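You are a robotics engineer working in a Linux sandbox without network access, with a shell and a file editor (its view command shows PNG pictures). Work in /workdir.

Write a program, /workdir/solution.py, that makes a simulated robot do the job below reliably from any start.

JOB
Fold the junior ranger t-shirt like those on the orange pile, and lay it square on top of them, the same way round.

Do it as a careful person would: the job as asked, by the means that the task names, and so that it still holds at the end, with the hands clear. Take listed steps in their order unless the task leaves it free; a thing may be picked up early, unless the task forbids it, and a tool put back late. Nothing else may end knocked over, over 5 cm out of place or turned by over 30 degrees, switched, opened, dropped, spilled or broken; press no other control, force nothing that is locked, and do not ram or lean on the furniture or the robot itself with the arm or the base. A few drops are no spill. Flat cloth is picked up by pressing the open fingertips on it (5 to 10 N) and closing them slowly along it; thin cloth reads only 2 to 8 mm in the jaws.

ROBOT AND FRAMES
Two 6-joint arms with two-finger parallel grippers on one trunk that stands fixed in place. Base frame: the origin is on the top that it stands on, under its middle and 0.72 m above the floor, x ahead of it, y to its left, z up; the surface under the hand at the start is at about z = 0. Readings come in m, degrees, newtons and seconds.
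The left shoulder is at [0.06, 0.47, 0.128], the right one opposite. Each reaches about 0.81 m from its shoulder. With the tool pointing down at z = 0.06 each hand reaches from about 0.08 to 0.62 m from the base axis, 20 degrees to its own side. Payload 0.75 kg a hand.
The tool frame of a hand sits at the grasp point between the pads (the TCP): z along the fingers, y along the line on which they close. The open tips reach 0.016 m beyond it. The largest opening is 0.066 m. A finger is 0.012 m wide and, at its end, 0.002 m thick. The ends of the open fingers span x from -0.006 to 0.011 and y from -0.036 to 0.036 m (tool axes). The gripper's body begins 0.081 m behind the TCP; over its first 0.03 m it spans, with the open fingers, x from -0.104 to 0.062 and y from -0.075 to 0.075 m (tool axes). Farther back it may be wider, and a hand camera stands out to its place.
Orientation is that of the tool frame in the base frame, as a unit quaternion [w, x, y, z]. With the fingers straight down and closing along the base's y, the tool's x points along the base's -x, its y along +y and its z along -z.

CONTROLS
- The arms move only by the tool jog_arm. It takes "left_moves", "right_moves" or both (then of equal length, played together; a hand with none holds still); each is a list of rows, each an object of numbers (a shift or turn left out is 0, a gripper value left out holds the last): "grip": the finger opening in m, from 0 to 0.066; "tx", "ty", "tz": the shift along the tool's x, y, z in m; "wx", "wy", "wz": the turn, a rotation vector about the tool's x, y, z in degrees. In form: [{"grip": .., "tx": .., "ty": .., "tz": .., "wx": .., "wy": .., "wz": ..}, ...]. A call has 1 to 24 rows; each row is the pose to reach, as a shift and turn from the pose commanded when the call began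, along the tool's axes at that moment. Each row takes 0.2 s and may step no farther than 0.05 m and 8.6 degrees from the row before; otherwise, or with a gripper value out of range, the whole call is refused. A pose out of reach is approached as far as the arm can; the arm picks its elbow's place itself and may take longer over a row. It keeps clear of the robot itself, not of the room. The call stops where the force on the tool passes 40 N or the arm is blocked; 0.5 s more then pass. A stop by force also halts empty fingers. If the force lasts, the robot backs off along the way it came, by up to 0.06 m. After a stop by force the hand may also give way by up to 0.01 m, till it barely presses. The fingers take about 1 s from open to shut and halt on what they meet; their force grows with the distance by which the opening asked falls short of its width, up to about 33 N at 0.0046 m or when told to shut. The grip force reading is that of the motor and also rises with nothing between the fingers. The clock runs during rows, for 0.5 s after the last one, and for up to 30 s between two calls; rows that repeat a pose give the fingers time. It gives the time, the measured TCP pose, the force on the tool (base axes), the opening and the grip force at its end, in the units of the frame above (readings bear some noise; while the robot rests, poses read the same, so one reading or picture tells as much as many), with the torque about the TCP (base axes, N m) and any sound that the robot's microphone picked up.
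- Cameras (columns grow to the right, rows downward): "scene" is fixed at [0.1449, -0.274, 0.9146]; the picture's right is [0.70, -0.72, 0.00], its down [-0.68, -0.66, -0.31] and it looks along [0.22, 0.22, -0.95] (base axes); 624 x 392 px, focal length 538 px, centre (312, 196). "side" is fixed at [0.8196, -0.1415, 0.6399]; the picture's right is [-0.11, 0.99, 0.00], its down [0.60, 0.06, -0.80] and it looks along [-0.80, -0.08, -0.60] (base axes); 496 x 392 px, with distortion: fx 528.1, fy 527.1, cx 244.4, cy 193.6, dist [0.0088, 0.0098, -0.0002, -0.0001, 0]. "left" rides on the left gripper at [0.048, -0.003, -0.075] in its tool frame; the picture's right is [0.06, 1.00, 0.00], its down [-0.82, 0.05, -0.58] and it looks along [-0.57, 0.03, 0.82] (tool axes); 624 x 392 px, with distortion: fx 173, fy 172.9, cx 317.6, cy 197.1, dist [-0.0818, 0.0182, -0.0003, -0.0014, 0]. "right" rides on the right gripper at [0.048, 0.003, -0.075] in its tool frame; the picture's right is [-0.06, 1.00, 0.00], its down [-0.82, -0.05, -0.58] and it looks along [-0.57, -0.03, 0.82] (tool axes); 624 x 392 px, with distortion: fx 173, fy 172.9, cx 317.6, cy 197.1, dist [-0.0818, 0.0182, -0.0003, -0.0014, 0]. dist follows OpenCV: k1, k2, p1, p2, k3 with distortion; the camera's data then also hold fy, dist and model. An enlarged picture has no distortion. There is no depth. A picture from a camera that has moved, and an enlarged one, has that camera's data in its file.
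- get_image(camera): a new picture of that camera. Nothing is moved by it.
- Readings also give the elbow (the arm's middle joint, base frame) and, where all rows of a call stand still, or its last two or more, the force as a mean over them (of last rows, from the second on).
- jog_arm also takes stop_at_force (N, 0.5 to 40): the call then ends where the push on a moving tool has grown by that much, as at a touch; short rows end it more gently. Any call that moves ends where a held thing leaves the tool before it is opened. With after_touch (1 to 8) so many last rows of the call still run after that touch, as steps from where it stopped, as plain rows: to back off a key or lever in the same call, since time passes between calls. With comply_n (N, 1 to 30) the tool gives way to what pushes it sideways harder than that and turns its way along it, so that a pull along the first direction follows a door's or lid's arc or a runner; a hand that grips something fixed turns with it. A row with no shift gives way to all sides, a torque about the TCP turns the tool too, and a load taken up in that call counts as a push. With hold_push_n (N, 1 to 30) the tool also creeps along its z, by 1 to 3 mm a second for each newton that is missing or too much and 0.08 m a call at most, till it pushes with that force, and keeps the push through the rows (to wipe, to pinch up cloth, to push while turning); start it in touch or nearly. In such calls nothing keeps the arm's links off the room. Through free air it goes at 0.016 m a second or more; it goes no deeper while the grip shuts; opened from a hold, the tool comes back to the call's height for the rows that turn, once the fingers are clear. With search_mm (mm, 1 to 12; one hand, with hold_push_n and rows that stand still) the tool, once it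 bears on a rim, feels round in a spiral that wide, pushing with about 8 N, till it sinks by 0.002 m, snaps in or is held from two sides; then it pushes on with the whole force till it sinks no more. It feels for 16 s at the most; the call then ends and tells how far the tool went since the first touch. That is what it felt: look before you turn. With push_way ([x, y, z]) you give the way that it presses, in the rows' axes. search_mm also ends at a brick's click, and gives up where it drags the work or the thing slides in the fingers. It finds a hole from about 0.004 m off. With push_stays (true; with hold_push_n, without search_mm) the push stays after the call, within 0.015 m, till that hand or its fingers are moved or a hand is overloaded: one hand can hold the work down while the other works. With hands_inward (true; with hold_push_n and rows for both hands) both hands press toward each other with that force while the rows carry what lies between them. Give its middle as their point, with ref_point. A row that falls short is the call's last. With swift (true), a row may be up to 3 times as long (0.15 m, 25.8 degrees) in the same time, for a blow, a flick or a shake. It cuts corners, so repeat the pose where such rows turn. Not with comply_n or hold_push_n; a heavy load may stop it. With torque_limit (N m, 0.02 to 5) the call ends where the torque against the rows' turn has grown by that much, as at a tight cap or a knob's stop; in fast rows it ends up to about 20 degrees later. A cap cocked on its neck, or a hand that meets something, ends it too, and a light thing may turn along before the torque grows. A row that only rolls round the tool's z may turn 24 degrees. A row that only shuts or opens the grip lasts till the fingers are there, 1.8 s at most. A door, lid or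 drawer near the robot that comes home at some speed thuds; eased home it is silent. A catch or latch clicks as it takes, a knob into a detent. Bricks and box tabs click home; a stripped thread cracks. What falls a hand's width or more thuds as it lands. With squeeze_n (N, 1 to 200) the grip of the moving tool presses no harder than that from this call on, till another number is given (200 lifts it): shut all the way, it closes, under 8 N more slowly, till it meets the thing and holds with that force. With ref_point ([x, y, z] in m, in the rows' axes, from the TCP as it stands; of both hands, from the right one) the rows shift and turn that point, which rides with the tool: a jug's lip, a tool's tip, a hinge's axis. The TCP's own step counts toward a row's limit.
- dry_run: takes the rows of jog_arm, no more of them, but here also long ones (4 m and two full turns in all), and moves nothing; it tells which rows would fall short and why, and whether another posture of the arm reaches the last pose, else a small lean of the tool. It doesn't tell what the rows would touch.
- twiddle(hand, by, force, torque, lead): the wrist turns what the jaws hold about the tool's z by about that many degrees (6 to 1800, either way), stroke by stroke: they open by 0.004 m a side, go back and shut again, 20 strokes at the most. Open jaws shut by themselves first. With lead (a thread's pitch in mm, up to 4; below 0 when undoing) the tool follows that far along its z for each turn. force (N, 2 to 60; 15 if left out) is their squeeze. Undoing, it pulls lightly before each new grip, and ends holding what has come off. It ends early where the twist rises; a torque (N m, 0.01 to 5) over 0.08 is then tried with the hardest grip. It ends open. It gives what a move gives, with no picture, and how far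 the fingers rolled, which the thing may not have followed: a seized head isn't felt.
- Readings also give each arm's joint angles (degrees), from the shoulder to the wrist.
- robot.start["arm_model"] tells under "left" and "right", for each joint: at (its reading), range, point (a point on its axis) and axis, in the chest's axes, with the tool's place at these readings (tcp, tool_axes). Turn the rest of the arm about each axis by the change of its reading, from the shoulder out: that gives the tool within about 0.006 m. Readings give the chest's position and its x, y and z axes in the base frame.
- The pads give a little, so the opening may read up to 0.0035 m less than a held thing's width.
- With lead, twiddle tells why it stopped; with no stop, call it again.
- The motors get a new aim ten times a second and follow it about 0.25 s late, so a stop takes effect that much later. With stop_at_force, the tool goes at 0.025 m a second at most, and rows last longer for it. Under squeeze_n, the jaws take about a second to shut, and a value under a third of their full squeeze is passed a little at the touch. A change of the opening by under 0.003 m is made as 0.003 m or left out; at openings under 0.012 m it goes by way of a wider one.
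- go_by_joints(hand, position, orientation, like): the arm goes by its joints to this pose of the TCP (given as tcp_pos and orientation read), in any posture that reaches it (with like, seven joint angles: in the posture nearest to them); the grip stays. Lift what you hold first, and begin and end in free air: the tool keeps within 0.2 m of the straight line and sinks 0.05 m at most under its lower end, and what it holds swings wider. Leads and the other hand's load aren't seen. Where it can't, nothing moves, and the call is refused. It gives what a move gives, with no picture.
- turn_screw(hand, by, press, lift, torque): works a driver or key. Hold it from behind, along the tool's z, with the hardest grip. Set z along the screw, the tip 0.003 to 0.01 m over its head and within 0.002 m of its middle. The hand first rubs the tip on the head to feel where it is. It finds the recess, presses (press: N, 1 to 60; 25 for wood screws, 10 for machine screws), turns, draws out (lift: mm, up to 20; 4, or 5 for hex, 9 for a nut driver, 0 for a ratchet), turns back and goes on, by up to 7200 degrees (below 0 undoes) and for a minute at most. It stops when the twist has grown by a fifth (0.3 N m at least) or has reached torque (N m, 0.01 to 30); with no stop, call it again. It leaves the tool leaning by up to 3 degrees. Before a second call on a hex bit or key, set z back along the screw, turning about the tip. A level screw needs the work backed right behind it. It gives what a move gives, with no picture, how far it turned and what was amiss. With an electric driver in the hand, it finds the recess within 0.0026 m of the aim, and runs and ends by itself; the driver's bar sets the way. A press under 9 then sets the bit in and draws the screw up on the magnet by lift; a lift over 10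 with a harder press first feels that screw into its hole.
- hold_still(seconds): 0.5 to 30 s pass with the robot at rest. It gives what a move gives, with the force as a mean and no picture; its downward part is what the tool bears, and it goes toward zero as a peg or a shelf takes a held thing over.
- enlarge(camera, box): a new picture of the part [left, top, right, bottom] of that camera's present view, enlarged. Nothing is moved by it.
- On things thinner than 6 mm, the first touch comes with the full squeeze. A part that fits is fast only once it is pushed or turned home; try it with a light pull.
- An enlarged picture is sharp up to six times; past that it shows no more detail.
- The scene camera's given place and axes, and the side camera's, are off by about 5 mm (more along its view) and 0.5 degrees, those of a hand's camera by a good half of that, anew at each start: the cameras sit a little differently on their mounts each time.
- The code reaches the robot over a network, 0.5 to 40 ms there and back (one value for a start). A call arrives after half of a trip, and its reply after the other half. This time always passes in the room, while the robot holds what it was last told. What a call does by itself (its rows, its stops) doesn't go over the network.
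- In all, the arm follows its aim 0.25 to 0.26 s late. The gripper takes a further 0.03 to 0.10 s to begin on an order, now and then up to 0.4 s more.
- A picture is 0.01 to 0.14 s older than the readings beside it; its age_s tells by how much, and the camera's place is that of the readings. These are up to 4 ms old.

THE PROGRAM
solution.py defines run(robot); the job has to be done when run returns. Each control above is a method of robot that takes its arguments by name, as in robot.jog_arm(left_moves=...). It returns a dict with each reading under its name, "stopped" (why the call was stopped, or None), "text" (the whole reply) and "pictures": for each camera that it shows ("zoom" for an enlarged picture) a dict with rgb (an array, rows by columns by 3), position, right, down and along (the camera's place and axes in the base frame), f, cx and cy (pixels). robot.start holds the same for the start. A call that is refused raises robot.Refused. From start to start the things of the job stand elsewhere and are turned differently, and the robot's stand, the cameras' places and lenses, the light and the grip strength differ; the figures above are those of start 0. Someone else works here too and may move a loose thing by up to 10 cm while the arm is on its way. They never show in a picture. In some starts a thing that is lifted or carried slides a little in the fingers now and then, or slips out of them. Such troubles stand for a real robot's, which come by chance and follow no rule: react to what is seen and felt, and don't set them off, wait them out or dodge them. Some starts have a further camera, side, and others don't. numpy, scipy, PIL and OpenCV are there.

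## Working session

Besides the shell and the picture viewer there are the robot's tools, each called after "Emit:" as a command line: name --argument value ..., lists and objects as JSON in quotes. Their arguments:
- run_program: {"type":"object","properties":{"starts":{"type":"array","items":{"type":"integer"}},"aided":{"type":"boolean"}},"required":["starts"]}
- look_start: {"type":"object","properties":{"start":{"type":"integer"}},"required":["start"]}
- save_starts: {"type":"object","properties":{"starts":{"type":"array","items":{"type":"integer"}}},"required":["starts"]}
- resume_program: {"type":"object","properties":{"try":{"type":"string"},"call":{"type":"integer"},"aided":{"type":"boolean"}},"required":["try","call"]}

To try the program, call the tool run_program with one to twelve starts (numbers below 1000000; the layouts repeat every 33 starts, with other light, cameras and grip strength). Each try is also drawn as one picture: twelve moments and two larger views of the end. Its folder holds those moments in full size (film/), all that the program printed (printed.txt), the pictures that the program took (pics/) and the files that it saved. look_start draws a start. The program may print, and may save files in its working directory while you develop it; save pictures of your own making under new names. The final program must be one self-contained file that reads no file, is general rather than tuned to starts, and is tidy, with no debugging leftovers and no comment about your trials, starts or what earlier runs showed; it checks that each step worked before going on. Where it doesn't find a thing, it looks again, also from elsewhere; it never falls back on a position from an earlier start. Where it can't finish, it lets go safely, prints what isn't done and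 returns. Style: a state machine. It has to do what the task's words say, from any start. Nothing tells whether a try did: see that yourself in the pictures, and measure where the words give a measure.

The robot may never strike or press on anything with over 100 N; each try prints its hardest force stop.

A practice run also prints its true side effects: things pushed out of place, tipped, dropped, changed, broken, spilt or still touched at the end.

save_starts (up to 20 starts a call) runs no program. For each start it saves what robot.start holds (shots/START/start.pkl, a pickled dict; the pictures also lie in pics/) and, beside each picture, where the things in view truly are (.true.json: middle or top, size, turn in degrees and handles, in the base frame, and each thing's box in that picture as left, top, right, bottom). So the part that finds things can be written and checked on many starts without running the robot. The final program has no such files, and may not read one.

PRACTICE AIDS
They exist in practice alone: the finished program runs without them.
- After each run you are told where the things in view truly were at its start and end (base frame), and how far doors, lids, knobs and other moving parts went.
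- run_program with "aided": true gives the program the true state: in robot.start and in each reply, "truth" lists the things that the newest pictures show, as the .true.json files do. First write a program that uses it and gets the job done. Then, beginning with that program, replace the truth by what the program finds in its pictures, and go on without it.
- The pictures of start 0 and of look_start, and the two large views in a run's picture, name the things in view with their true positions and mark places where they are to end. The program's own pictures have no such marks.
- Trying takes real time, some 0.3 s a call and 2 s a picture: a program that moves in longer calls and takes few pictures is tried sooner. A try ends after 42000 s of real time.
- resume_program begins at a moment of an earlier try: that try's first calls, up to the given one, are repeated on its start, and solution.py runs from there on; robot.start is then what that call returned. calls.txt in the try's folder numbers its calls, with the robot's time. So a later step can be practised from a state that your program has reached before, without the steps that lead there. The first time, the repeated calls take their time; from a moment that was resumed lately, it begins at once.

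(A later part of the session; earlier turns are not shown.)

View /tmp/a.png

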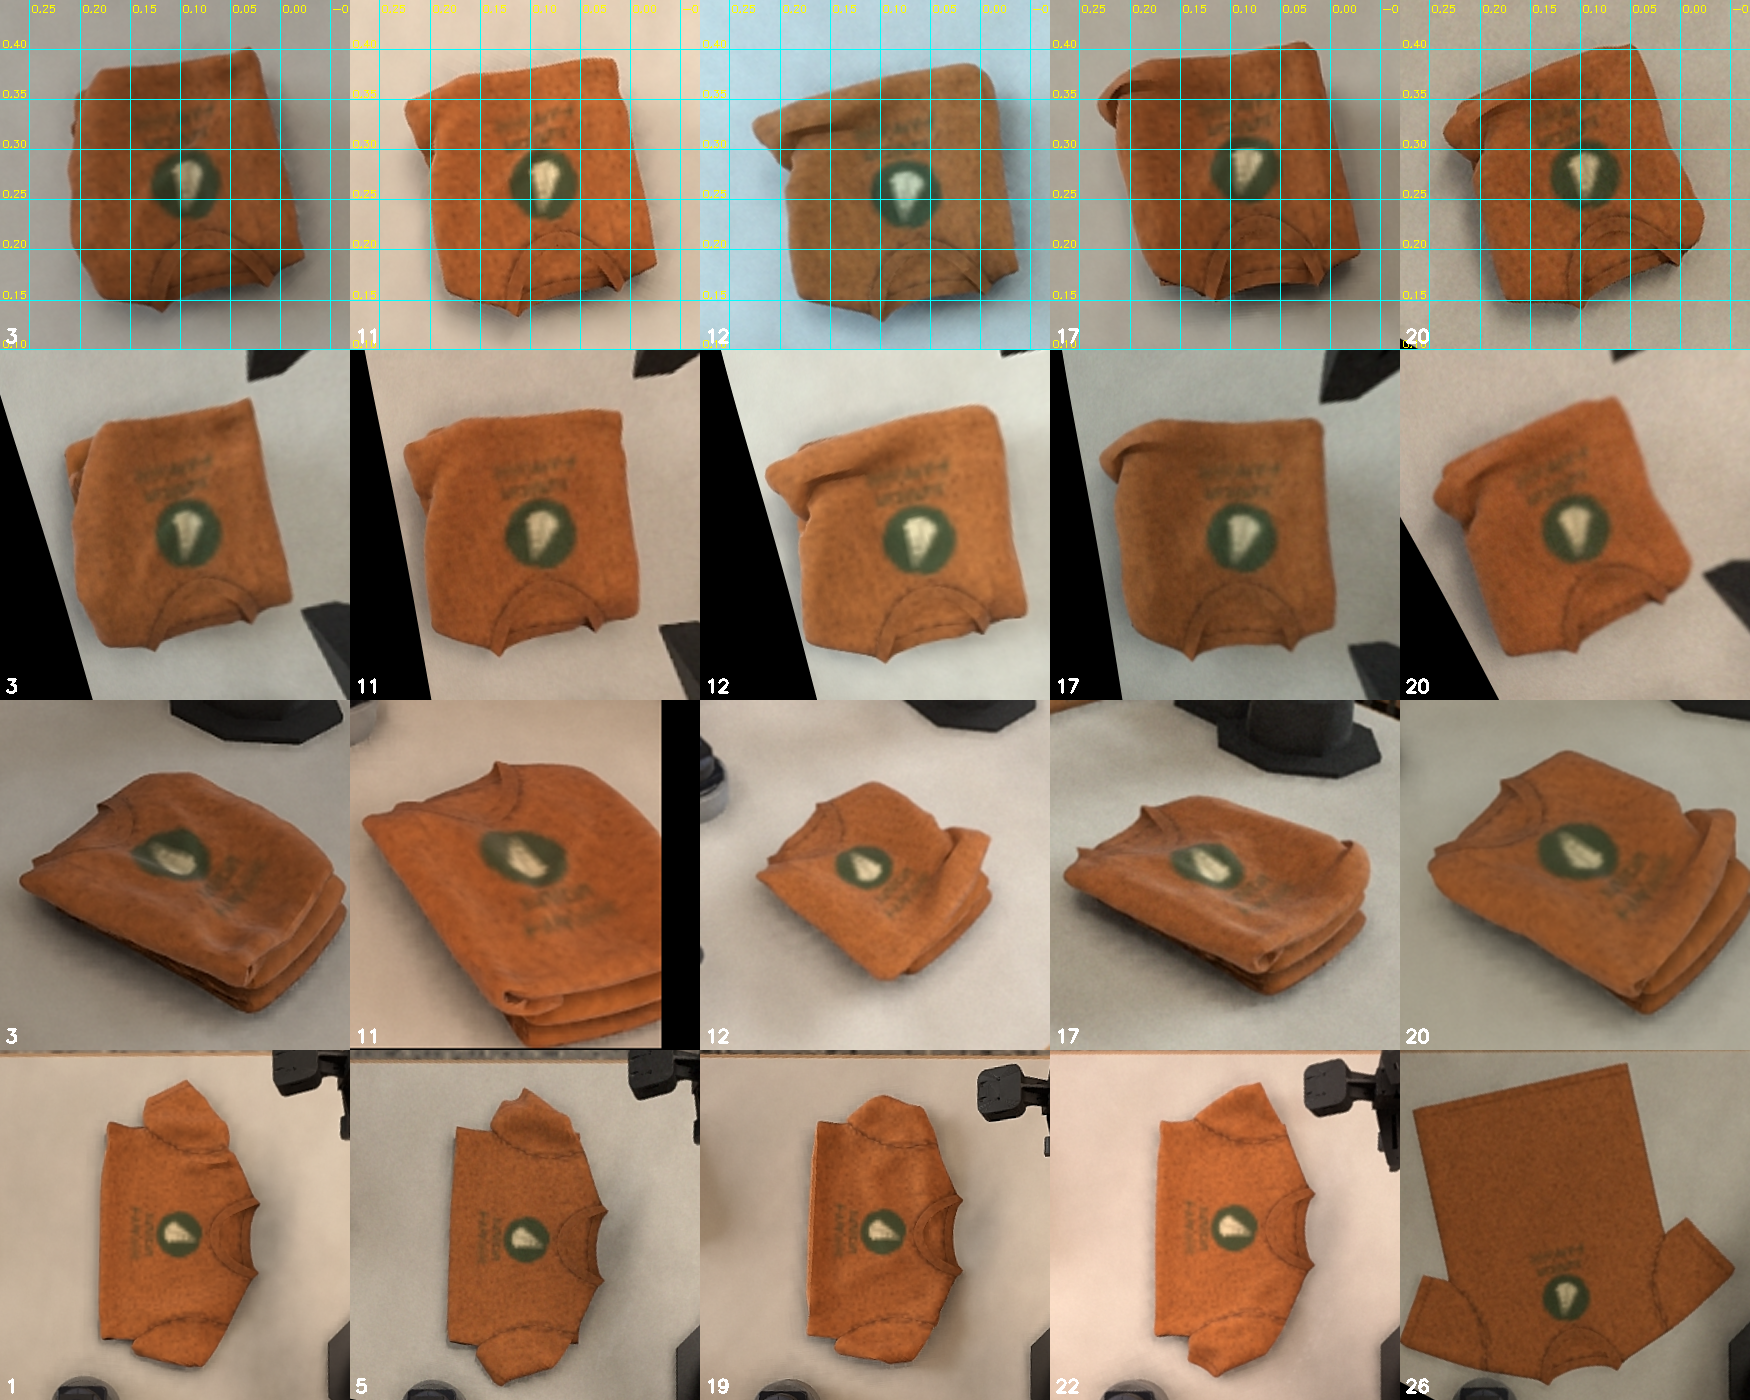

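```bash
cd /workdir; ls; ls dev; wc -l dev/*; cat dev/lib1.py
```

```text
__pycache__
dev
pics
runs
shots
solution.py
start0
e1.py
e2.py
e3.py
e4.py
e5.py
e6.py
ex.py
ex2.py
ex3.py
fake.py
field.npy
ids.py
kin0.py
lib0.py
lib1.py
mk.sh
outline.npy
show.py
sides.py
stage.py
t1.py
t2.py
t3.py
t4.py
util.py
vis0.py
     17 dev/e1.py
     11 dev/e2.py
     23 dev/e3.py
     68 dev/e4.py
     48 dev/e5.py
     36 dev/e6.py
     56 dev/ex.py
     88 dev/ex2.py
     96 dev/ex3.py
     36 dev/fake.py
  13500 dev/field.npy
      5 dev/ids.py
     23 dev/kin0.py
     60 dev/lib0.py
    184 dev/lib1.py
      2 dev/mk.sh
     64 dev/outline.npy
     14 dev/show.py
     10 dev/sides.py
     11 dev/stage.py
     23 dev/t1.py
     19 dev/t2.py
     19 dev/t3.py
     10 dev/t4.py
     36 dev/util.py
     67 dev/vis0.py
  14526 total
import time, pickle
import cv2
import numpy as np
from scipy import ndimage as ndi
from scipy.optimize import least_squares
from scipy.spatial import cKDTree
from scipy.spatial.transform import Rotation as Rot
np.set_printoptions(suppress=True, precision=3, linewidth=170)
HANDS = ('left', 'right')
DOWN = np.diag([-1.0, 1.0, -1.0])
UP = np.array([0.0, 0.0, 1.0])
def turn(v): return Rot.from_rotvec(v).as_matrix()
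def way(deg): return np.array([np.cos(np.radians(deg)), np.sin(np.radians(deg)), 0.0])
def heading(v): return np.degrees(np.arctan2(v[1], v[0]))
def pose(yaw, pitch=0.0, roll=0.0):
    """Fingers down, camera behind the heading yaw; tips swung forward by pitch, then to the left by roll."""
    return Rot.from_euler('yxz', [-pitch, roll, yaw], degrees=True).as_matrix() @ DOWN
def qmat(q): return Rot.from_quat([q[1], q[2], q[3], q[0]]).as_matrix()

class Arm:
    def __init__(s, start, h):
        m = start['arm_model'][h]; s.h = h
        s.k = k = [i for i, a in enumerate(m['axis']) if np.linalg.norm(a) > 0.5]
        c = np.array(start['chest position'])
        s.at = np.array(m['at'])[k]; s.rng = np.array(m['range'])[k]
        s.pt = np.array(m['point'])[k] + c; s.ax = np.array(m['axis'])[k]; s.ax /= np.linalg.norm(s.ax, axis=1)[:, None]
        s.tcp = np.array(m['tcp']) + c; s.R0 = Rot.from_matrix(np.array(m['tool_axes']).T).as_matrix()
        s.rng[2, 0] = max(s.rng[2, 0], 14)
        s.links = [np.linalg.norm(b - a) for a, b in ((s.pt[1], s.pt[2]), (s.pt[2], s.pt[4]), (s.pt[4], s.tcp))]
        s.off = np.zeros(6); s.mount = np.zeros(6)
        s.read(start); s.cp, s.cR = s.rp.copy(), s.rR.copy(); s.p, s.R = s.cp.copy(), s.cR.copy()
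    def read(s, r):
        s.rp = np.array(r[s.h + '_tcp_pos'], float); s.rR = qmat(r[s.h + '_orientation'])
        s.q = np.array(r[s.h + '_joint angles'], float)[s.k]; s.width = r[s.h + '_width']; s.force = np.array(r[s.h + '_force'])
    def fk(s, q):
        R = np.eye(3); t = np.zeros(3); A = []; P = []
        for a, p, Ri in zip(s.ax, s.pt, turn(s.ax * np.radians(q - s.at)[:, None])):
            A.append(R @ a); P.append(R @ p + t); t = t + R @ (p - Ri @ p); R = R @ Ri
        x = R @ s.tcp + t; A = np.array(A)
        return x, R @ s.R0, np.r_[np.cross(A, x - np.array(P)).T, A.T]
    def ik(s, p, R, q):
        for _ in range(40):
            x, Q, J = s.fk(q); e = np.r_[p - x, Rot.from_matrix(R @ Q.T).as_rotvec()]
            if np.abs(e).max() < 3e-4: break
            d = np.degrees(J.T @ np.linalg.solve(J @ J.T + 1e-4 * np.eye(6), e)); d *= min(1, 15 / max(np.abs(d).max(), 1e-9))
            q = np.clip(q + d, s.rng[:, 0], s.rng[:, 1])
        return q, J, np.linalg.norm(e[:3]) + 0.1 * np.linalg.norm(e[3:])
    def strain(s, p, z):
        l1, l2, l3 = s.links; wrist = p - l3 * z; w = wrist - s.pt[1]; d = np.linalg.norm(w, axis=-1)
        flat = np.hypot(w[..., 0], w[..., 1]); c = np.clip(d, 0.1, l1 + l2)
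        rise = np.arctan2(w[..., 2], flat) - np.arccos(np.clip((l2 * l2 + c * c - l1 * l1) / (2 * l2 * c), -1, 1))
        bend = np.degrees(np.arccos(np.clip(np.cos(rise) * (w[..., 0] * z[..., 0] + w[..., 1] * z[..., 1]) / flat + np.sin(rise) * z[..., 2], -1, 1)))
        over = lambda v: np.maximum(v, 0)
        return over(d - (l1 + l2 - 0.018)) + over(0.17 - flat) + 0.003 * (over(bend - 116) + over(20 - bend)) + over(0.11 - np.hypot(wrist[..., 0], wrist[..., 1]))
    def aim(s, p, yaw, pitch=0.0, roll=0.0, level=False):
        P, Q = np.meshgrid(pitch + np.arange(-50, 51, 1.0), [roll] if level else roll + np.arange(-80, 81, 1.0))
        a, b = np.radians(P), np.radians(Q)
        z = np.sin(a)[..., None] * way(yaw) + (np.cos(a) * np.sin(b))[..., None] * way(yaw + 90) - (np.cos(a) * np.cos(b))[..., None] * UP
        i = np.argmin(1e6 * s.strain(np.asarray(p, float), z) + 3 * (P - pitch) ** 2 + (Q - roll) ** 2)
        return pose(yaw, P.flat[i], Q.flat[i])
    def true(s):
        e = s.fk(s.q)[2] @ s.off
        return s.rp + e[:3], turn(e[3:]) @ s.rR
    def resync(s):
        s.cp = s.rp.copy(); s.p = s.true()[0]

class Hands:
    def __init__(s, robot):
        s.r = robot; s.last = robot.start; s.t0 = time.time(); s.arm = {h: Arm(robot.start, h) for h in HANDS}
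    def log(s, tag=''):
        o = f'[{time.time()-s.t0:4.0f}s {s.last["clock"]:.0f}] {tag} {s.last.get("stopped") or ""}'
        for h, a in s.arm.items():
            p, R = a.true(); e = Rot.from_matrix(R @ a.R.T).as_rotvec(degrees=True)
            o += f' | {h[0]} {p} e{np.round((p-a.p)*1000).astype(int)} r{np.round(e,1)} F{np.round(a.force).astype(int)} w{a.width*1000:.1f}'
        open('log.txt', 'a').write(o + '\n')
    def note(s, *x): open('log.txt', 'a').write(' '.join(map(str, x)) + '\n')
    def play(s, tracks, **kw):
        n = len(next(iter(tracks.values())))
        for i in range(0, n, 24):
            moves = {}; ends = {}
            for h, t in tracks.items():
                a = s.arm[h]; q = a.q; rows = []
                for p, R, g in t[i:i + 24]:
                    q, J, miss = a.ik(p, R, q); e = J @ a.off
                    if miss > 0.004: s.note('UNREACH', h, p, miss, np.round(q))
                    cp, cR = p - e[:3], turn(-e[3:]) @ R
                    row = dict(zip(('tx', 'ty', 'tz', 'wx', 'wy', 'wz'), map(float, (*(a.cR.T @ (cp - a.cp)), *Rot.from_matrix(a.cR.T @ cR).as_rotvec(degrees=True)))))
                    if g is not None: row['grip'] = float(g)
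                    rows.append(row)
                moves[h + '_moves'] = rows; ends[h] = (np.array(p, float), R, cp, cR)
            s.last = s.r.jog_arm(**moves, **kw)
            for h, a in s.arm.items():
                a.read(s.last)
                if h in ends: a.p, a.R, a.cp, a.cR = ends[h]
            if s.last['stopped']:
                print('STOPPED', s.last['stopped'])
                for h in ends:
                    a = s.arm[h]; a.cp, a.cR = a.rp.copy(), a.rR.copy(); a.p, a.R = a.true()
                break
        return s.last
    def path(s, ways, step=0.04, swing=7.5, **kw):
        tr = {h: [] for h in ways}; cur = {}
        for h in ways:
            a = s.arm[h]; e = a.fk(a.q)[2] @ a.off; cur[h] = (a.cp + e[:3], turn(e[3:]) @ a.cR)
        for k in range(len(next(iter(ways.values())))):
            n = 1; seg = {}
            for h in ways:
                p, R, g = ways[h][k]; p = cur[h][0] if p is None else np.array(p, float); R = cur[h][1] if R is None else R
                w = Rot.from_matrix(cur[h][1].T @ R).as_rotvec()
                n = max(n, int(np.ceil(np.linalg.norm(p - cur[h][0]) / step)), int(np.ceil(np.degrees(np.linalg.norm(w)) / swing)))
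                seg[h] = (p, R, g, w)
            for h in ways:
                p, R, g, w = seg[h]
                tr[h] += [(cur[h][0] + (p - cur[h][0]) * i / n, cur[h][1] @ turn(w * i / n), g) for i in range(1, n + 1)]
                cur[h] = (p, R)
        return s.play(tr, **kw)
    def go(s, left=None, right=None, **kw):
        return s.path({h: [w] for h, w in (('left', left), ('right', right)) if w is not None}, **kw)
    def pic(s, c):
        p = dict(s.r.get_image(camera=c)['pictures'][c]); p['cam'] = c
        if c in HANDS:
            a = s.arm[c]; p['J'] = a.fk(a.q)[2]; p['tcp'] = a.rp.copy()
        return p

def axes(p): return np.stack([p['right'], p['down'], p['along']], 1).astype(float)
def rays(p, uv):
    K = np.array([[p['f'], 0, p['cx'] - 0.5], [0, p.get('fy', p['f']), p['cy'] - 0.5], [0, 0, 1]])
    n = cv2.undistortPointsIter(np.asarray(uv, np.float64).reshape(-1, 1, 2), K, np.asarray(p.get('dist', np.zeros(5)), float), None, None, (3, 30, 1e-6)).reshape(-1, 2)
    return np.c_[n, np.ones(len(n))]
def hit(place, dirs, z):
    pos, A = place; d = dirs @ A.T
    return (pos + d * ((z - pos[2]) / np.minimum(d[:, 2], -1e-3))[:, None])[:, :2]
def redness(rgb):
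    f = cv2.GaussianBlur(rgb.astype(np.float32), (0, 0), 0.7)
    return (f[..., 0] - f[..., 2]) / (f[..., 0] + f[..., 2] + 30)
def cloth_mask(rgb):
    r = redness(rgb); lit = r[rgb.max(2) > 50]
    t, _ = cv2.threshold(np.clip(lit * 255, 0, 255).astype(np.uint8), 0, 255, cv2.THRESH_OTSU)
    return r > np.clip(t / 255, 0.24, 0.42)
def edge_pixels(rgb):
    m = cv2.morphologyEx(cloth_mask(rgb).astype(np.uint8), cv2.MORPH_OPEN, np.ones((5, 5), np.uint8))
    v = cv2.GaussianBlur(rgb, (0, 0), 0.7).astype(float)
    table = (m == 0) & (v[..., 2] > max(1.6 * np.median(v[..., 2][m > 0]), 60))
    dark = cv2.morphologyEx(((m == 0) & ~table).astype(np.uint8), cv2.MORPH_OPEN, np.ones((3, 3), np.uint8))
    bad = cv2.dilate(dark, np.ones((7, 7), np.uint8)) > 0
    bad[:2] = bad[-2:] = True; bad[:, :2] = bad[:, -2:] = True
    cs, _ = cv2.findContours(m, cv2.RETR_EXTERNAL, cv2.CHAIN_APPROX_NONE)
    pts = np.concatenate([c[:, 0] for c in cs if len(c) > 30] or [np.zeros((0, 2), int)])
    pts = pts[~bad[pts[:, 1], pts[:, 0]]]
    g = cv2.GaussianBlur(m.astype(np.float32), (0, 0), 2.5)
    n = -np.stack([cv2.Sobel(g, -1, 1, 0), cv2.Sobel(g, -1, 0, 1)], -1)[pts[:, 1], pts[:, 0]]
    n /= np.linalg.norm(n, axis=1, keepdims=True) + 1e-9
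    return pts + 0.5 * n, n
def placed(p, x):
    """x: 6 scene, then per hand 6 joints and 6 mount."""
    pos, A = np.asarray(p['position'], float), axes(p)
    if p['cam'] == 'scene': return pos + x[:3], turn(x[3:6]) @ A
    v = x[6 + 12 * HANDS.index(p['cam']):][:12]; e = p['J'] @ v[:6]; R = turn(e[3:])
    return p['tcp'] + e[:3] + R @ (pos + A @ v[6:9] - p['tcp']), R @ A @ turn(v[9:])
PRIOR = np.r_[[0.005] * 3, [0.008] * 3, np.tile(np.r_[np.radians([1, 1, 1, 3, 2.5, 4]), [0.0015] * 3, [0.003] * 3], 2)]
def outline(p, every=1):
    uv, n = edge_pixels(p['rgb']); uv, n = uv[::every], n[::every]
    return rays(p, uv), rays(p, uv + n), rays(p, uv + n[:, ::-1] * [1, -1])
def laid(place, o, z):
    P, N, T = (hit(place, r, z) for r in o); t = T - P
    n = t[:, ::-1] * [1, -1] / np.linalg.norm(t, axis=1, keepdims=True); g = np.sum((N - P) * n, 1)
    return P, n * np.sign(g)[:, None], np.abs(g)
def calibrate(scene, views, keep, x=None, z=0.002):
    x = np.zeros(30) if x is None else x.copy()
    so = outline(scene); k = keep(laid(placed(scene, x), so, z)[0]); so = [r[k] for r in so]
    vo = [outline(v, 3) for v in views]
    for gate in (0.04, 0.03, 0.02, 0.012, 0.007, 0.004, 0.003):
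        S, Sn, _ = laid(placed(scene, x), so, z); tree = cKDTree(np.c_[S, Sn * gate * 1.5]); pairs = []
        for v, o in zip(views, vo):
            P, n, g = laid(placed(v, x), o, z); d, j = tree.query(np.c_[P, n * gate * 1.5]); k = (d < gate + 1.5 * g) & (g < 0.006)
            pairs.append((v, o[0][k], so[0][j[k]], Sn[j[k]], np.hypot(g[k], 0.0012)))
        def res(x):
            sp = placed(scene, x)
            return np.concatenate([np.sum((hit(placed(v, x), a, z) - hit(sp, b, z)) * n, 1) / w for v, a, b, n, w in pairs])
        for _ in range(2):
            r = res(x); J = np.stack([(res(x + 0.01 * PRIOR * e) - r) / 0.01 for e in np.eye(30)], 1)
            w = 0.15 / (1 + (r / (gate / 0.004)) ** 2)
            x = x - PRIOR * np.linalg.solve(J.T @ (J * w[:, None]) + np.eye(30), J.T @ (w * r) + x / PRIOR)
    return x, [len(p[1]) for p in pairs], np.sqrt(np.mean(res(x) ** 2))
```

```bash
cd /workdir; cat dev/ex.py dev/ex3.py dev/e6.py; cat dev/ids.py | head -30; cat dev/util.py dev/sides.py dev/mk.sh
```

```text
def survey(H):
    H.go(left=((0.30,0.50,0.22),pose(0),0.05),right=((0.33,-0.52,0.22),pose(0),0.05),step=0.048)
    scene=H.pic('scene'); views=[]
    for l,r in ((((0.28,0.10,0.14),pose(-90)),((0.25,-0.28,0.14),pose(60))),(((0.42,0.04,0.09),pose(-168)),((0.12,-0.08,0.09),pose(12)))):
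        H.go(left=(*l,None),right=(*r,None),step=0.048); views+=[H.pic('left'),H.pic('right')]
    keep=lambda P:(P[:,1]<0.135)&(P[:,0]>0)&(P[:,0]<0.54)&~((P[:,1]>0.09)&(P[:,0]>0.22)&(P[:,0]<0.35))
    x,n,r=calibrate(scene,views,keep); H.x=x
    H.arm['left'].off=x[6:12]; H.arm['right'].off=x[18:24]
    H.note('cal',np.degrees(x[6:12]),np.degrees(x[18:24]),n,r)
    E=[laid(placed(v,x),outline(v),0.002) for v in [scene]+views]
    P,N,G=(np.concatenate(t) for t in zip(*E)); k=(G<0.003); P,N=P[k],N[k]
    o=np.array([0.4905,-0.053]); ang=12.
    for gate in (0.025,0.008,0.004):
        a=way(ang)[:2]; b=way(ang+90)[:2]; u=(P-o)@a; v=(P-o)@b
        if gate==0.025: hw=0.166
        kh=(abs(u)<gate)&(N@a>0.9); kl=(abs(v-hw)<gate)&(N@b>0.9)&(u>-0.24); kr=(abs(v+hw)<gate)&(N@b<-0.9)&(u>-0.24)
        A=np.r_[np.c_[np.ones(kh.sum()),0*u[kh],0*u[kh],-v[kh]],np.c_[0*u[kl],np.ones(kl.sum()),np.ones(kl.sum()),u[kl]],np.c_[0*u[kr],np.ones(kr.sum()),-np.ones(kr.sum()),u[kr]]]
        c=np.linalg.lstsq(A,np.r_[u[kh],v[kl],v[kr]],rcond=None)[0]; o=o+c[0]*a+c[1]*b; hw=c[2]; ang+=np.degrees(c[3])
    H.note('shirt',o,ang,hw)
    return np.r_[o,0],ang
def pinch(H,spots,opening=0.05,push=10,rows=2):
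    H.path({h:[(p+UP*0.05,R,opening),(p+UP*0.028,R,opening)] for h,(p,R) in spots.items()},step=0.03); H.log('hover')
    hold=lambda gs:{h:[(H.arm[h].p,H.arm[h].R,g) for g in gs] for h in spots}
    H.play(hold([None]*6),hold_push_n=push); H.log('pressed')
    H.play(hold(np.linspace(opening,0,rows+1)[1:]),hold_push_n=push); H.log('shut')
    got={h:H.arm[h].true()[0] for h in spots}
    H.path({h:[(H.arm[h].p-H.arm[h].R[:,2]*0.045,None,None)] for h in spots},step=0.025); H.log('raised')
    for h in spots:
        a=H.arm[h]; z=a.cR[:,2]; a.cp=a.cp+z*((a.rp-a.cp)@z)
    return got
def snap(H,*cams):
    for c in cams or ('scene','side'):
        try: H.pic(c)
        except Exception as e: pass
def edges(H,cams,z):
    E=[]
    for c in cams:
        v=H.pic(c); E.append(laid(placed(v,H.x),outline(v),z))
    P,N,G=(np.concatenate(t) for t in zip(*E)); k=G<0.003
    return P[k],N[k]
def side(P,N,p,q,gate=0.03):
    """straight edge near the segment p->q, cloth on its left"""
    p,q=np.array(p[:2]),np.array(q[:2])
    for g in (gate,gate/2,0.007,0.004):
        L=np.linalg.norm(q-p); t=(q-p)/L; n=np.array([t[1],-t[0]]); s=(P-p)@t/L; d=(P-p)@n
        k=(s>0)&(s<1)&(abs(d)<g)&(N@n>0.85)
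        if k.sum()<10: return None
        c=np.linalg.lstsq(np.r_[np.c_[1-s[k],s[k]],[[1,-1]]],np.r_[d[k],0],rcond=None)[0]; p=p+c[0]*n; q=q+c[1]*n
    return np.r_[p,0],np.r_[q,0]
def cross(l,m):
    s=np.linalg.solve(np.c_[(l[1]-l[0])[:2],(m[0]-m[1])[:2]],(m[0]-l[0])[:2]); return l[0]+s[0]*(l[1]-l[0])
def sync(H,hs=HANDS):
    for h in hs: H.arm[h].cp=H.arm[h].rp.copy()
def release(H,hs,op=0.025,up=0.07):
    H.path({h:[(None,None,op)] for h in hs})
    A=H.arm; H.path({h:[(A[h].p-0.04*A[h].R[:,2],None,None),(A[h].p-0.04*A[h].R[:,2]+UP*up,None,None)] for h in hs},step=0.025); H.log('off')
def flat(p): return np.array([p[0], p[1], 0.0])
def wrap(a): return (a+180)%360-180
def grip_point(a):
    p,R=a.true(); return p+0.008*R[:,2]
def pinch(H,spots,opening=0.05,push=10,rows=2,top=0.004):
    at=lambda p,R,d:flat(p)+UP*top-R[:,2]*d
    H.path({h:[(at(p,R,0.04)+UP*0.015,R,opening),(at(p,R,0.026),R,opening)] for h,(p,R) in spots.items()},step=0.03); H.log('hover')
    hold=lambda gs:{h:[(H.arm[h].p,H.arm[h].R,g) for g in gs] for h in spots}
    H.play(hold([None]*11),hold_push_n=push); H.log('pressed')
    H.play(hold(np.linspace(opening,0,rows+1)[1:]),hold_push_n=push); H.log('shut')
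    got={h:grip_point(H.arm[h]) for h in spots}
    H.path({h:[(H.arm[h].p+UP*0.045,None,None)] for h in spots},step=0.025); H.log('raised')
    for h in spots:
        a=H.arm[h]; z=a.cR[:,2]; a.cp=a.cp+z*((a.rp-a.cp)@z)
    return got
def held(a,g,yaw,pitch,roll):
    R=a.aim(g-0.008*pose(yaw,pitch,roll)[:,2],yaw,pitch,roll); R=a.aim(g-0.008*R[:,2],yaw,pitch,roll)
    return g-0.008*R[:,2],R,None
def release(H,final,op=0.025,up=0.07,back=0.03):
    A=H.arm
    H.path({h:[(None,None,op)] for h in final})
    ws={}
    for h,(yaw,pitch,roll) in final.items():
        p=A[h].p-back*A[h].R[:,2]; q=p+UP*up
        ws[h]=[(p,A[h].aim(p,yaw,pitch,roll),None),(q,A[h].aim(q,yaw,pitch,roll*0.6),None)]
    H.path(ws,step=0.025); H.log('off')
def box_edges(H,v,h):
    pl=placed(v,H.x); o=outline(v); T,N,G=laid(pl,o,h-0.005); B=laid(pl,o,0.005)[0]
    f=np.sum(N*(pl[0][:2]-T),1)>0; k=G<0.004
    return np.where(f[:,None],B,T)[k],N[k]
def look_pile(H,c,ang,h=0.042,z=0.33):
    L=H.arm['left']; yaw=ang-90; p=c+0.02*way(yaw)+UP*z
    H.go(left=(p,L.aim(p,yaw),0.066),step=0.048); P,N=box_edges(H,H.pic('left'),h)
    d,n=way(ang),way(ang+90); k=lambda u,v:c+u*d+v*n
    r=side(P,N,k(-0.08,-0.095),k(0.09,-0.095),0.04); l=side(P,N,k(0.09,0.095),k(-0.08,0.095),0.04); f=side(P,N,k(0.115,-0.07),k(0.115,0.07),0.04)
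    ang=heading(r[1]-r[0]+l[0]-l[1]); a,b=cross(r,f),cross(l,f); c=(a+b)/2-0.1145*way(ang); H.note('pile',c,round(ang,1),'w',np.linalg.norm(a-b))
    return c,ang
def push(H,c,ang,goal,gang,w=0.189,l=0.229):
    L=H.arm['left']; dth=wrap(gang-ang); mv=goal-c
    k=int(np.round(wrap(heading(mv)-ang-dth/2)/90)); al=wrap(heading(mv)-ang-dth/2-90*k); dist=np.linalg.norm(mv)*np.cos(np.radians(al))
    al=np.clip(al,-20,20); dist/=np.cos(np.radians(al)); dth=np.clip(dth,-np.degrees(dist/0.12),np.degrees(dist/0.12))
    deep,wide=(w/2,l/2) if k%2 else (l/2,w/2)
    t=np.clip(-deep*np.tan(np.radians(al))-0.0064*np.radians(dth)/dist,-wide+0.05,wide-0.05)
    f=ang+90*k; flip=abs(wrap(f)+45)>125
    def hand(c,f,off,z):
        tip=c-(deep+off)*way(f)+t*way(f+90)+UP*z; yaw,pit=(wrap(f-180),-20) if flip else (wrap(f),22)
        R=L.aim(tip-0.016*pose(yaw,pit)[:,2],yaw,pit,level=True); return tip-0.016*R[:,2],R,0.066
    H.path({'left':[hand(c,f,0.04,0.11)]},step=0.048); H.path({'left':[hand(c,f,0.04,0.035)]},step=0.03); sync(H,['left'])
    ws=[hand(c,f,0.035,0.01),hand(c,f,0.008,0.01)]; n=int(dist/0.016)+1
    for i in range(n):
        c=c+dist/n*way(f+al+dth/n/2); f+=dth/n; ws.append(hand(c,f,0.004,0.01))
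    H.path({'left':ws},step=0.018); H.log('pushed')
    H.path({'left':[hand(c,f,0.035,0.015),hand(c,f,0.04,0.13)]},step=0.03)
    return c,f-90*k
def halve(H,o,ang,op,push_n,v,goal,phi,u=0.213,roll=35,back=0.25):
    A=H.arm; a,b=way(ang),way(ang+90); m=o-u*a
    got=pinch(H,{'left':(m+v*b,pose(ang-90)),'right':(m-v*b,pose(ang+90))},op,push_n)
    if min(A[h].width for h in HANDS)<0.001: print('miss a'); return
    L=np.linalg.norm((got['left']-got['right'])[:2])/2+0.001
    def moves(ws,**kw):
        l,r=[],[]
        for p,f,z,ro in ws:
            p=flat(p)+UP*z; n=way(f+90); l.append(held(A['left'],p+L*n,f-90,0,-ro)); r.append(held(A['right'],p-L*n,f+90,0,ro))
        H.path({'left':l,'right':r},**kw)
    moves([(m,ang,0.14,0),(m,ang,0.28,0)],step=0.03); H.log('hang'); snap(H,'side')
    d=way(phi); s=goal-back*d
    moves([(m+(s-m)*t,ang+(phi-ang)*t,0.28-0.015*t,15*t) for t in (0.25,0.5,0.75,1)],step=0.035); snap(H,'side')
    moves([(goal-(back-0.04)*d,phi,0.21,20),(goal-0.12*d,phi,0.115,roll)],step=0.025); H.log('half'); sync(H)
    moves([(goal-0.05*d,phi,0.05,roll),(goal,phi,0.022,roll)],step=0.018); H.log('down')
    e=flat(grip_point(A['left'])+grip_point(A['right']))/2
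    release(H,{'left':(phi-90,0,-roll),'right':(phi+90,0,roll)},0.03)
    return e
def ulay(H,corner,ang,pc,pa,op,push_n,flap,over,zr,lean,h=0.042):
    A=H.arm; a,b=way(ang),way(ang+90)
    pl,pr=corner-0.022*a+flap*b,corner-0.185*a+flap*b
    Rl=A['left'].aim(pl+UP*0.06,ang,-12,level=True); pit=np.degrees(np.arcsin(Rl[:,2]@a)); H.note('pitch',pit)
    Rr=pose(ang,15)
    H.go(left=(pl+0.06*a+UP*0.12,A['left'].aim(pl+0.06*a+UP*0.12,ang,-12),op),right=(pr-0.05*a+UP*0.12,Rr,op),step=0.048)
    got=pinch(H,{'left':(pl,Rl),'right':(pr,Rr)},op,push_n,top=0.008); snap(H,'side')
    if min(A[k].width for k in HANDS)<0.001: print('miss b'); return
    L=np.linalg.norm((got['left']-got['right'])[:2])+0.002; u=(corner-got['left'])@a
    def moves(ws,**kw):
        l,r=[],[]
        for p,f,z,ro in ws:
            p=flat(p)+UP*z; l.append(held(A['left'],p,f,-12,ro)); r.append(held(A['right'],p-L*way(f),f,15,ro))
        H.path({'left':l,'right':r},**kw)
    g=flat(got['left']); d,n=way(pa),way(pa+90); at=lambda s,z,ro:(pc+(0.1145-u)*d+s*n,pa,h+z,ro)
    moves([(g+0.04*b,ang,0.15,0),(g+0.07*b+0.02*a,ang,0.28,0),(g+0.07*b+0.04*a,ang,0.40,0)],step=0.035); H.log('hang'); snap(H,'side')
    s=at(-0.10,0.37,0); g=g+0.07*b+0.04*a
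    moves([(g+(s[0]-g)*t,ang+(pa-ang)*t,0.41,0) for t in (0.25,0.5,0.75,1)],step=0.035); snap(H,'side')
    moves([at(-0.07,0.335,0),at(0.02,0.265,5),at(0.095+over,zr,10)],step=0.025); H.log('turn'); snap(H,'side','scene')
    moves([at(0.08,zr-0.025,15),at(0.03,0.135,30),at(-0.015,0.095,lean)],step=0.022); H.log('half'); snap(H,'side'); sync(H)
    moves([at(-0.055,0.055,lean),at(-0.08,0.04,lean),at(-0.095,0.03,min(lean,45))],step=0.015); H.log('down'); snap(H,'side')
    release(H,{'left':(pa,-12,35),'right':(pa,15,35)},0.03)
    H.go(right=((0.3,-0.3,0.2),pose(20),None),step=0.048)
    return True
#      opa  v    phi  opb push flap over zr lean
VAR={1:(0.04,0.14,88,0.06,9,0.072,0.02,0.195,45),
     3:(0.04,0.15,88,0.066,9,0.072,0.0,0.19,45),
     5:(0.045,0.14,88,0.05,9,0.072,0.03,0.19,45),
     6:(0.04,0.13,88,0.06,12,0.072,0.02,0.18,45),
     7:(0.035,0.145,88,0.066,12,0.072,0.01,0.2,45),
     11:(0.04,0.14,88,0.055,7,0.076,0.04,0.18,45),
     12:(0.04,0.15,88,0.06,9,0.072,0.02,0.195,30),
     17:(0.045,0.14,88,0.066,7,0.076,0.03,0.175,45),
     19:(0.04,0.12,88,0.05,12,0.072,0.01,0.185,45),
     20:(0.04,0.145,88,0.06,9,0.076,0.02,0.19,55),
     22:(0.035,0.14,88,0.055,15,0.072,0.04,0.195,45),
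     26:(0.04,0.14,88,0.066,9,0.08,0.02,0.185,45)}
def run(robot):
    H=Hands(robot); S=which(robot); opa,v,phi,opb,push_n,flap,over,zr,lean=VAR[S]; H.note(VAR[S]); A=H.arm
    o,ang=survey(H)
    e=halve(H,o,ang,opa,9,v,np.array([0.275,-0.04,0]),phi)
    if e is None: return
    H.go(right=((0.36,-0.36,0.16),pose(90),None),step=0.048)
    px,py,pa=PILE[S]; home=np.array([px,py,0])
    c,a0=look_pile(H,home,pa); snap(H,'scene','side'); home,ha=c,a0
    ga=max(a0,8); goal=np.array([0.265,0.09*np.cos(np.radians(ga))+0.1145*np.sin(np.radians(ga))+0.0,0])
    for i in range(2):
        c,a0=push(H,c,a0,goal,ga); c,a0=look_pile(H,c,a0)
        if abs(c[0]-goal[0])<0.03 and abs(c[1]-goal[1])<0.02: break
    a,b=way(phi),way(phi+90); p=e-0.07*b+UP*0.13
    H.go(left=(p,A['left'].aim(p,phi,-12),None),right=(e-0.24*a-0.12*b+UP*0.13,pose(phi,15),None),step=0.048)
    P,N=edges(H,('scene','left','right'),0.005)
    f=side(P,N,e-0.14*b,e+0.14*b,0.025); r=side(P,N,e-0.06*a-0.167*b,e-0.01*a-0.167*b,0.02); H.note(f,r)
    if f is None: f=(e-0.14*b,e+0.14*b)
    ang=heading(f[1]-f[0])-90; corner=cross(f,(e-0.167*b,e-0.167*b+a))
    if not ulay(H,corner,ang,c,a0,opb,push_n,flap,over,zr,lean): return
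    p=c+0.02*way(a0-90)+UP*0.33; H.go(left=(p,A['left'].aim(p,a0-90),0.066),step=0.048); snap(H,'left')
    H.go(left=((0.25,0.55,0.24),pose(0),None),step=0.048); snap(H)
    for b in ('scene',):
        pass
IDS={0: [0.3501, 0.0391, 0.2045, 0.428, -0.3989, 0.248], 1: [0.3525, 0.0232, 0.2077, 0.304, -0.3475, 0.2853], 2: [0.288, 0.0071, 0.2045, 0.3759, -0.3594, 0.2831], 3: [0.35, 0.0441, 0.2046, 0.3118, -0.2789, 0.3012], 4: [0.3486, 0.0506, 0.2044, 0.3264, -0.3729, 0.3033], 5: [0.2879, 0.0092, 0.2049, 0.3741, -0.4206, 0.247], 6: [0.288, 0.0097, 0.2048, 0.2739, -0.2239, 0.3162], 7: [0.3496, 0.0426, 0.2046, 0.3284, -0.2583, 0.2665], 8: [0.3501, 0.0415, 0.2044, 0.3002, -0.2913, 0.3014], 9: [0.2887, 0.0049, 0.2044, 0.3, -0.2915, 0.2699], 10: [0.2875, 0.0146, 0.205, 0.3217, -0.3052, 0.3108], 11: [0.3523, 0.0244, 0.2042, 0.3526, -0.3325, 0.2668], 12: [0.2882, 0.001, 0.2049, 0.2791, -0.2163, 0.3192], 13: [0.2883, 0.012, 0.205, 0.2785, -0.2177, 0.3157], 14: [0.2879, 0.0006, 0.2043, 0.2693, -0.2299, 0.3341], 15: [0.3513, 0.0278, 0.2043, 0.3264, -0.3729, 0.2897], 16: [0.3495, 0.0456, 0.2045, 0.346, -0.3906, 0.24], 17: [0.3505, 0.0351, 0.2044, 0.355, -0.4018, 0.3011], 18: [0.2875, 0.0131, 0.2044, 0.3457, -0.3621, 0.2519], 19: [0.2878, 0.007, 0.2046, 0.4157, -0.3369, 0.2446], 20: [0.3506, 0.0363, 0.2044, 0.3066, -0.3188, 0.2441], 21: [0.2887, 0.001, 0.2047, 0.3301, -0.2565, 0.2866], 22: [0.2873, 0.012, 0.2045, 0.371, -0.3776, 0.3047], 23: [0.3486, 0.0483, 0.205, 0.3238, -0.3586, 0.2795], 24: [0.3511, 0.0332, 0.2044, 0.3103, -0.2811, 0.3323], 25: [0.2879, 0.0109, 0.2044, 0.3724, -0.4205, 0.2472], 26: [0.3508, 0.0319, 0.2041, 0.4205, -0.3745, 0.2577], 27: [0.3496, 0.0416, 0.2044, 0.3208, -0.2681, 0.2914], 28: [0.2883, -0.0081, 0.2044, 0.3393, -0.3217, 0.3102], 29: [0.2882, -0.0146, 0.2045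, 0.3008, -0.2905, 0.2685], 30: [0.3487, 0.0476, 0.2047, 0.353, -0.3175, 0.3016], 31: [0.2879, 0.0054, 0.2044, 0.3531, -0.305, 0.2333], 32: [0.3521, 0.0211, 0.2044, 0.3145, -0.334, 0.2616]}
def which(robot):
    v=np.r_[robot.start["left_tcp_pos"],robot.start["right_tcp_pos"]]
    return min(IDS,key=lambda s:np.linalg.norm(v-IDS[s]))
PILE={0: (0.32, 0.262, 23.0), 1: (0.283, 0.332, 22.0), 2: (0.348, 0.357, -11.0), 3: (0.28, 0.242, -12.0), 4: (0.335, 0.336, 10.0), 5: (0.327, 0.264, 27.0), 6: (0.347, 0.326, -10.0), 7: (0.349, 0.336, -4.0), 8: (0.36, 0.339, -11.0), 9: (0.361, 0.287, 20.0), 10: (0.271, 0.313, 21.0), 11: (0.285, 0.318, -13.0), 12: (0.335, 0.38, 2.0), 13: (0.358, 0.368, 3.0), 14: (0.271, 0.258, -10.0), 15: (0.29, 0.304, -19.0), 16: (0.338, 0.371, -19.0), 17: (0.286, 0.334, 9.0), 18: (0.371, 0.34, 5.0), 19: (0.343, 0.284, 21.0), 20: (0.306, 0.282, 15.0), 21: (0.38, 0.366, 6.0), 22: (0.318, 0.295, 14.0), 23: (0.291, 0.358, -9.0), 24: (0.36, 0.348, -22.0), 25: (0.309, 0.281, 11.0), 26: (0.31, 0.275, 22.0), 27: (0.297, 0.356, -6.0), 28: (0.24, 0.3, -12.0), 29: (0.383, 0.362, 1.0), 30: (0.251, 0.279, -26.0), 31: (0.336, 0.246, 27.0), 32: (0.323, 0.246, 23.0)}
import numpy as np, cv2, pickle, json
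from PIL import Image, ImageDraw
def project(p, P):
    P=np.asarray(P,float); d=P-np.asarray(p['position'])
    z=d@np.asarray(p['along']); x=d@np.asarray(p['right'])/z; y=d@np.asarray(p['down'])/z
    r2=x*x+y*y
    if p.get('dist') is not None:
        k1,k2,p1,p2,k3=p['dist']
        r2c=np.minimum(r2,9)
        s=1+k1*r2c+k2*r2c**2+k3*r2c**3
        x,y=x*s+2*p1*x*y+p2*(r2+2*x*x), y*s+p1*(r2+2*y*y)+2*p2*x*y
    u=p['cx']+p['f']*x; v=p['cy']+p.get('fy',p['f'])*y
    bad=(z<=0.01)|(r2>6)
    return np.stack([np.where(bad,-1e4,u),np.where(bad,-1e4,v)],-1)
def top(p,z=0.0,x0=-0.1,x1=0.7,y0=-0.6,y1=0.6,res=0.0015):
    xs=np.arange(x1,x0,-res); ys=np.arange(y1,y0,-res)
    X,Y=np.meshgrid(xs,ys,indexing='ij')
    uv=project(p,np.stack([X,Y,np.full_like(X,z)],-1)).astype(np.float32)
    return cv2.remap(p['rgb'],uv[...,0]-0.5,uv[...,1]-0.5,cv2.INTER_LINEAR)
def grid(im,x0=-0.1,x1=0.7,y0=-0.6,y1=0.6,res=0.0015,step=0.1):
    im=im.copy()
    for x in np.arange(np.ceil(x0/step)*step,x1,step):
        r=int((x1-x)/res); cv2.line(im,(0,r),(im.shape[1],r),(0,255,255),1); cv2.putText(im,f'{x:.2f}',(2,r-2),0,0.35,(255,255,0))
    for y in np.arange(np.ceil(y0/step)*step,y1,step):
        c=int((y1-y)/res); cv2.line(im,(c,0),(c,im.shape[0]),(0,255,255),1); cv2.putText(im,f'{y:.2f}',(c+2,12),0,0.35,(255,255,0))
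    return im
def load(s): return pickle.load(open(f'/workdir/shots/{s}/start.pkl','rb'))
def loadpic(path):
    p=json.load(open(path.replace('.png','.json'))); p={k:(np.array(v) if isinstance(v,list) else v) for k,v in p.items()}
    p['rgb']=np.array(Image.open(path).convert('RGB')); return p
def sheet(ims,n,path):
    h=max(i.shape[0] for i in ims); w=max(i.shape[1] for i in ims)
    W=np.zeros((h*((len(ims)+n-1)//n),w*n,3),np.uint8)
    for i,im in enumerate(ims):
        W[(i//n)*h:(i//n)*h+im.shape[0],(i%n)*w:(i%n)*w+im.shape[1]]=im
    Image.fromarray(W).save(path)
import sys,glob; sys.path.insert(0,'/workdir/dev')
from util import *
run=sys.argv[1]; cam=sys.argv[2]; idx=[int(i) for i in sys.argv[3].split(',')]; sc=float(sys.argv[4]); ims=[]
for s in sys.argv[5:]:
    fs=sorted(glob.glob(f'/workdir/runs/{run}_start{s}/pics/*_{cam}.png'))
    for i in idx:
        try: im=np.array(Image.open(fs[i]).convert('RGB')); t=fs[i].split('/')[-1][:3]
        except IndexError: im=np.zeros((392,496,3),np.uint8); t=''
        im=cv2.resize(im,None,fx=sc,fy=sc,interpolation=cv2.INTER_AREA); cv2.putText(im,s+':'+t,(5,im.shape[0]-8),0,0.5,(255,255,255),2); ims.append(im)
sheet(ims,len(idx),'/tmp/a.png')
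#!/bin/bash
cd /workdir; cat "$@" > solution.py; python3 -m py_compile solution.py && date
```

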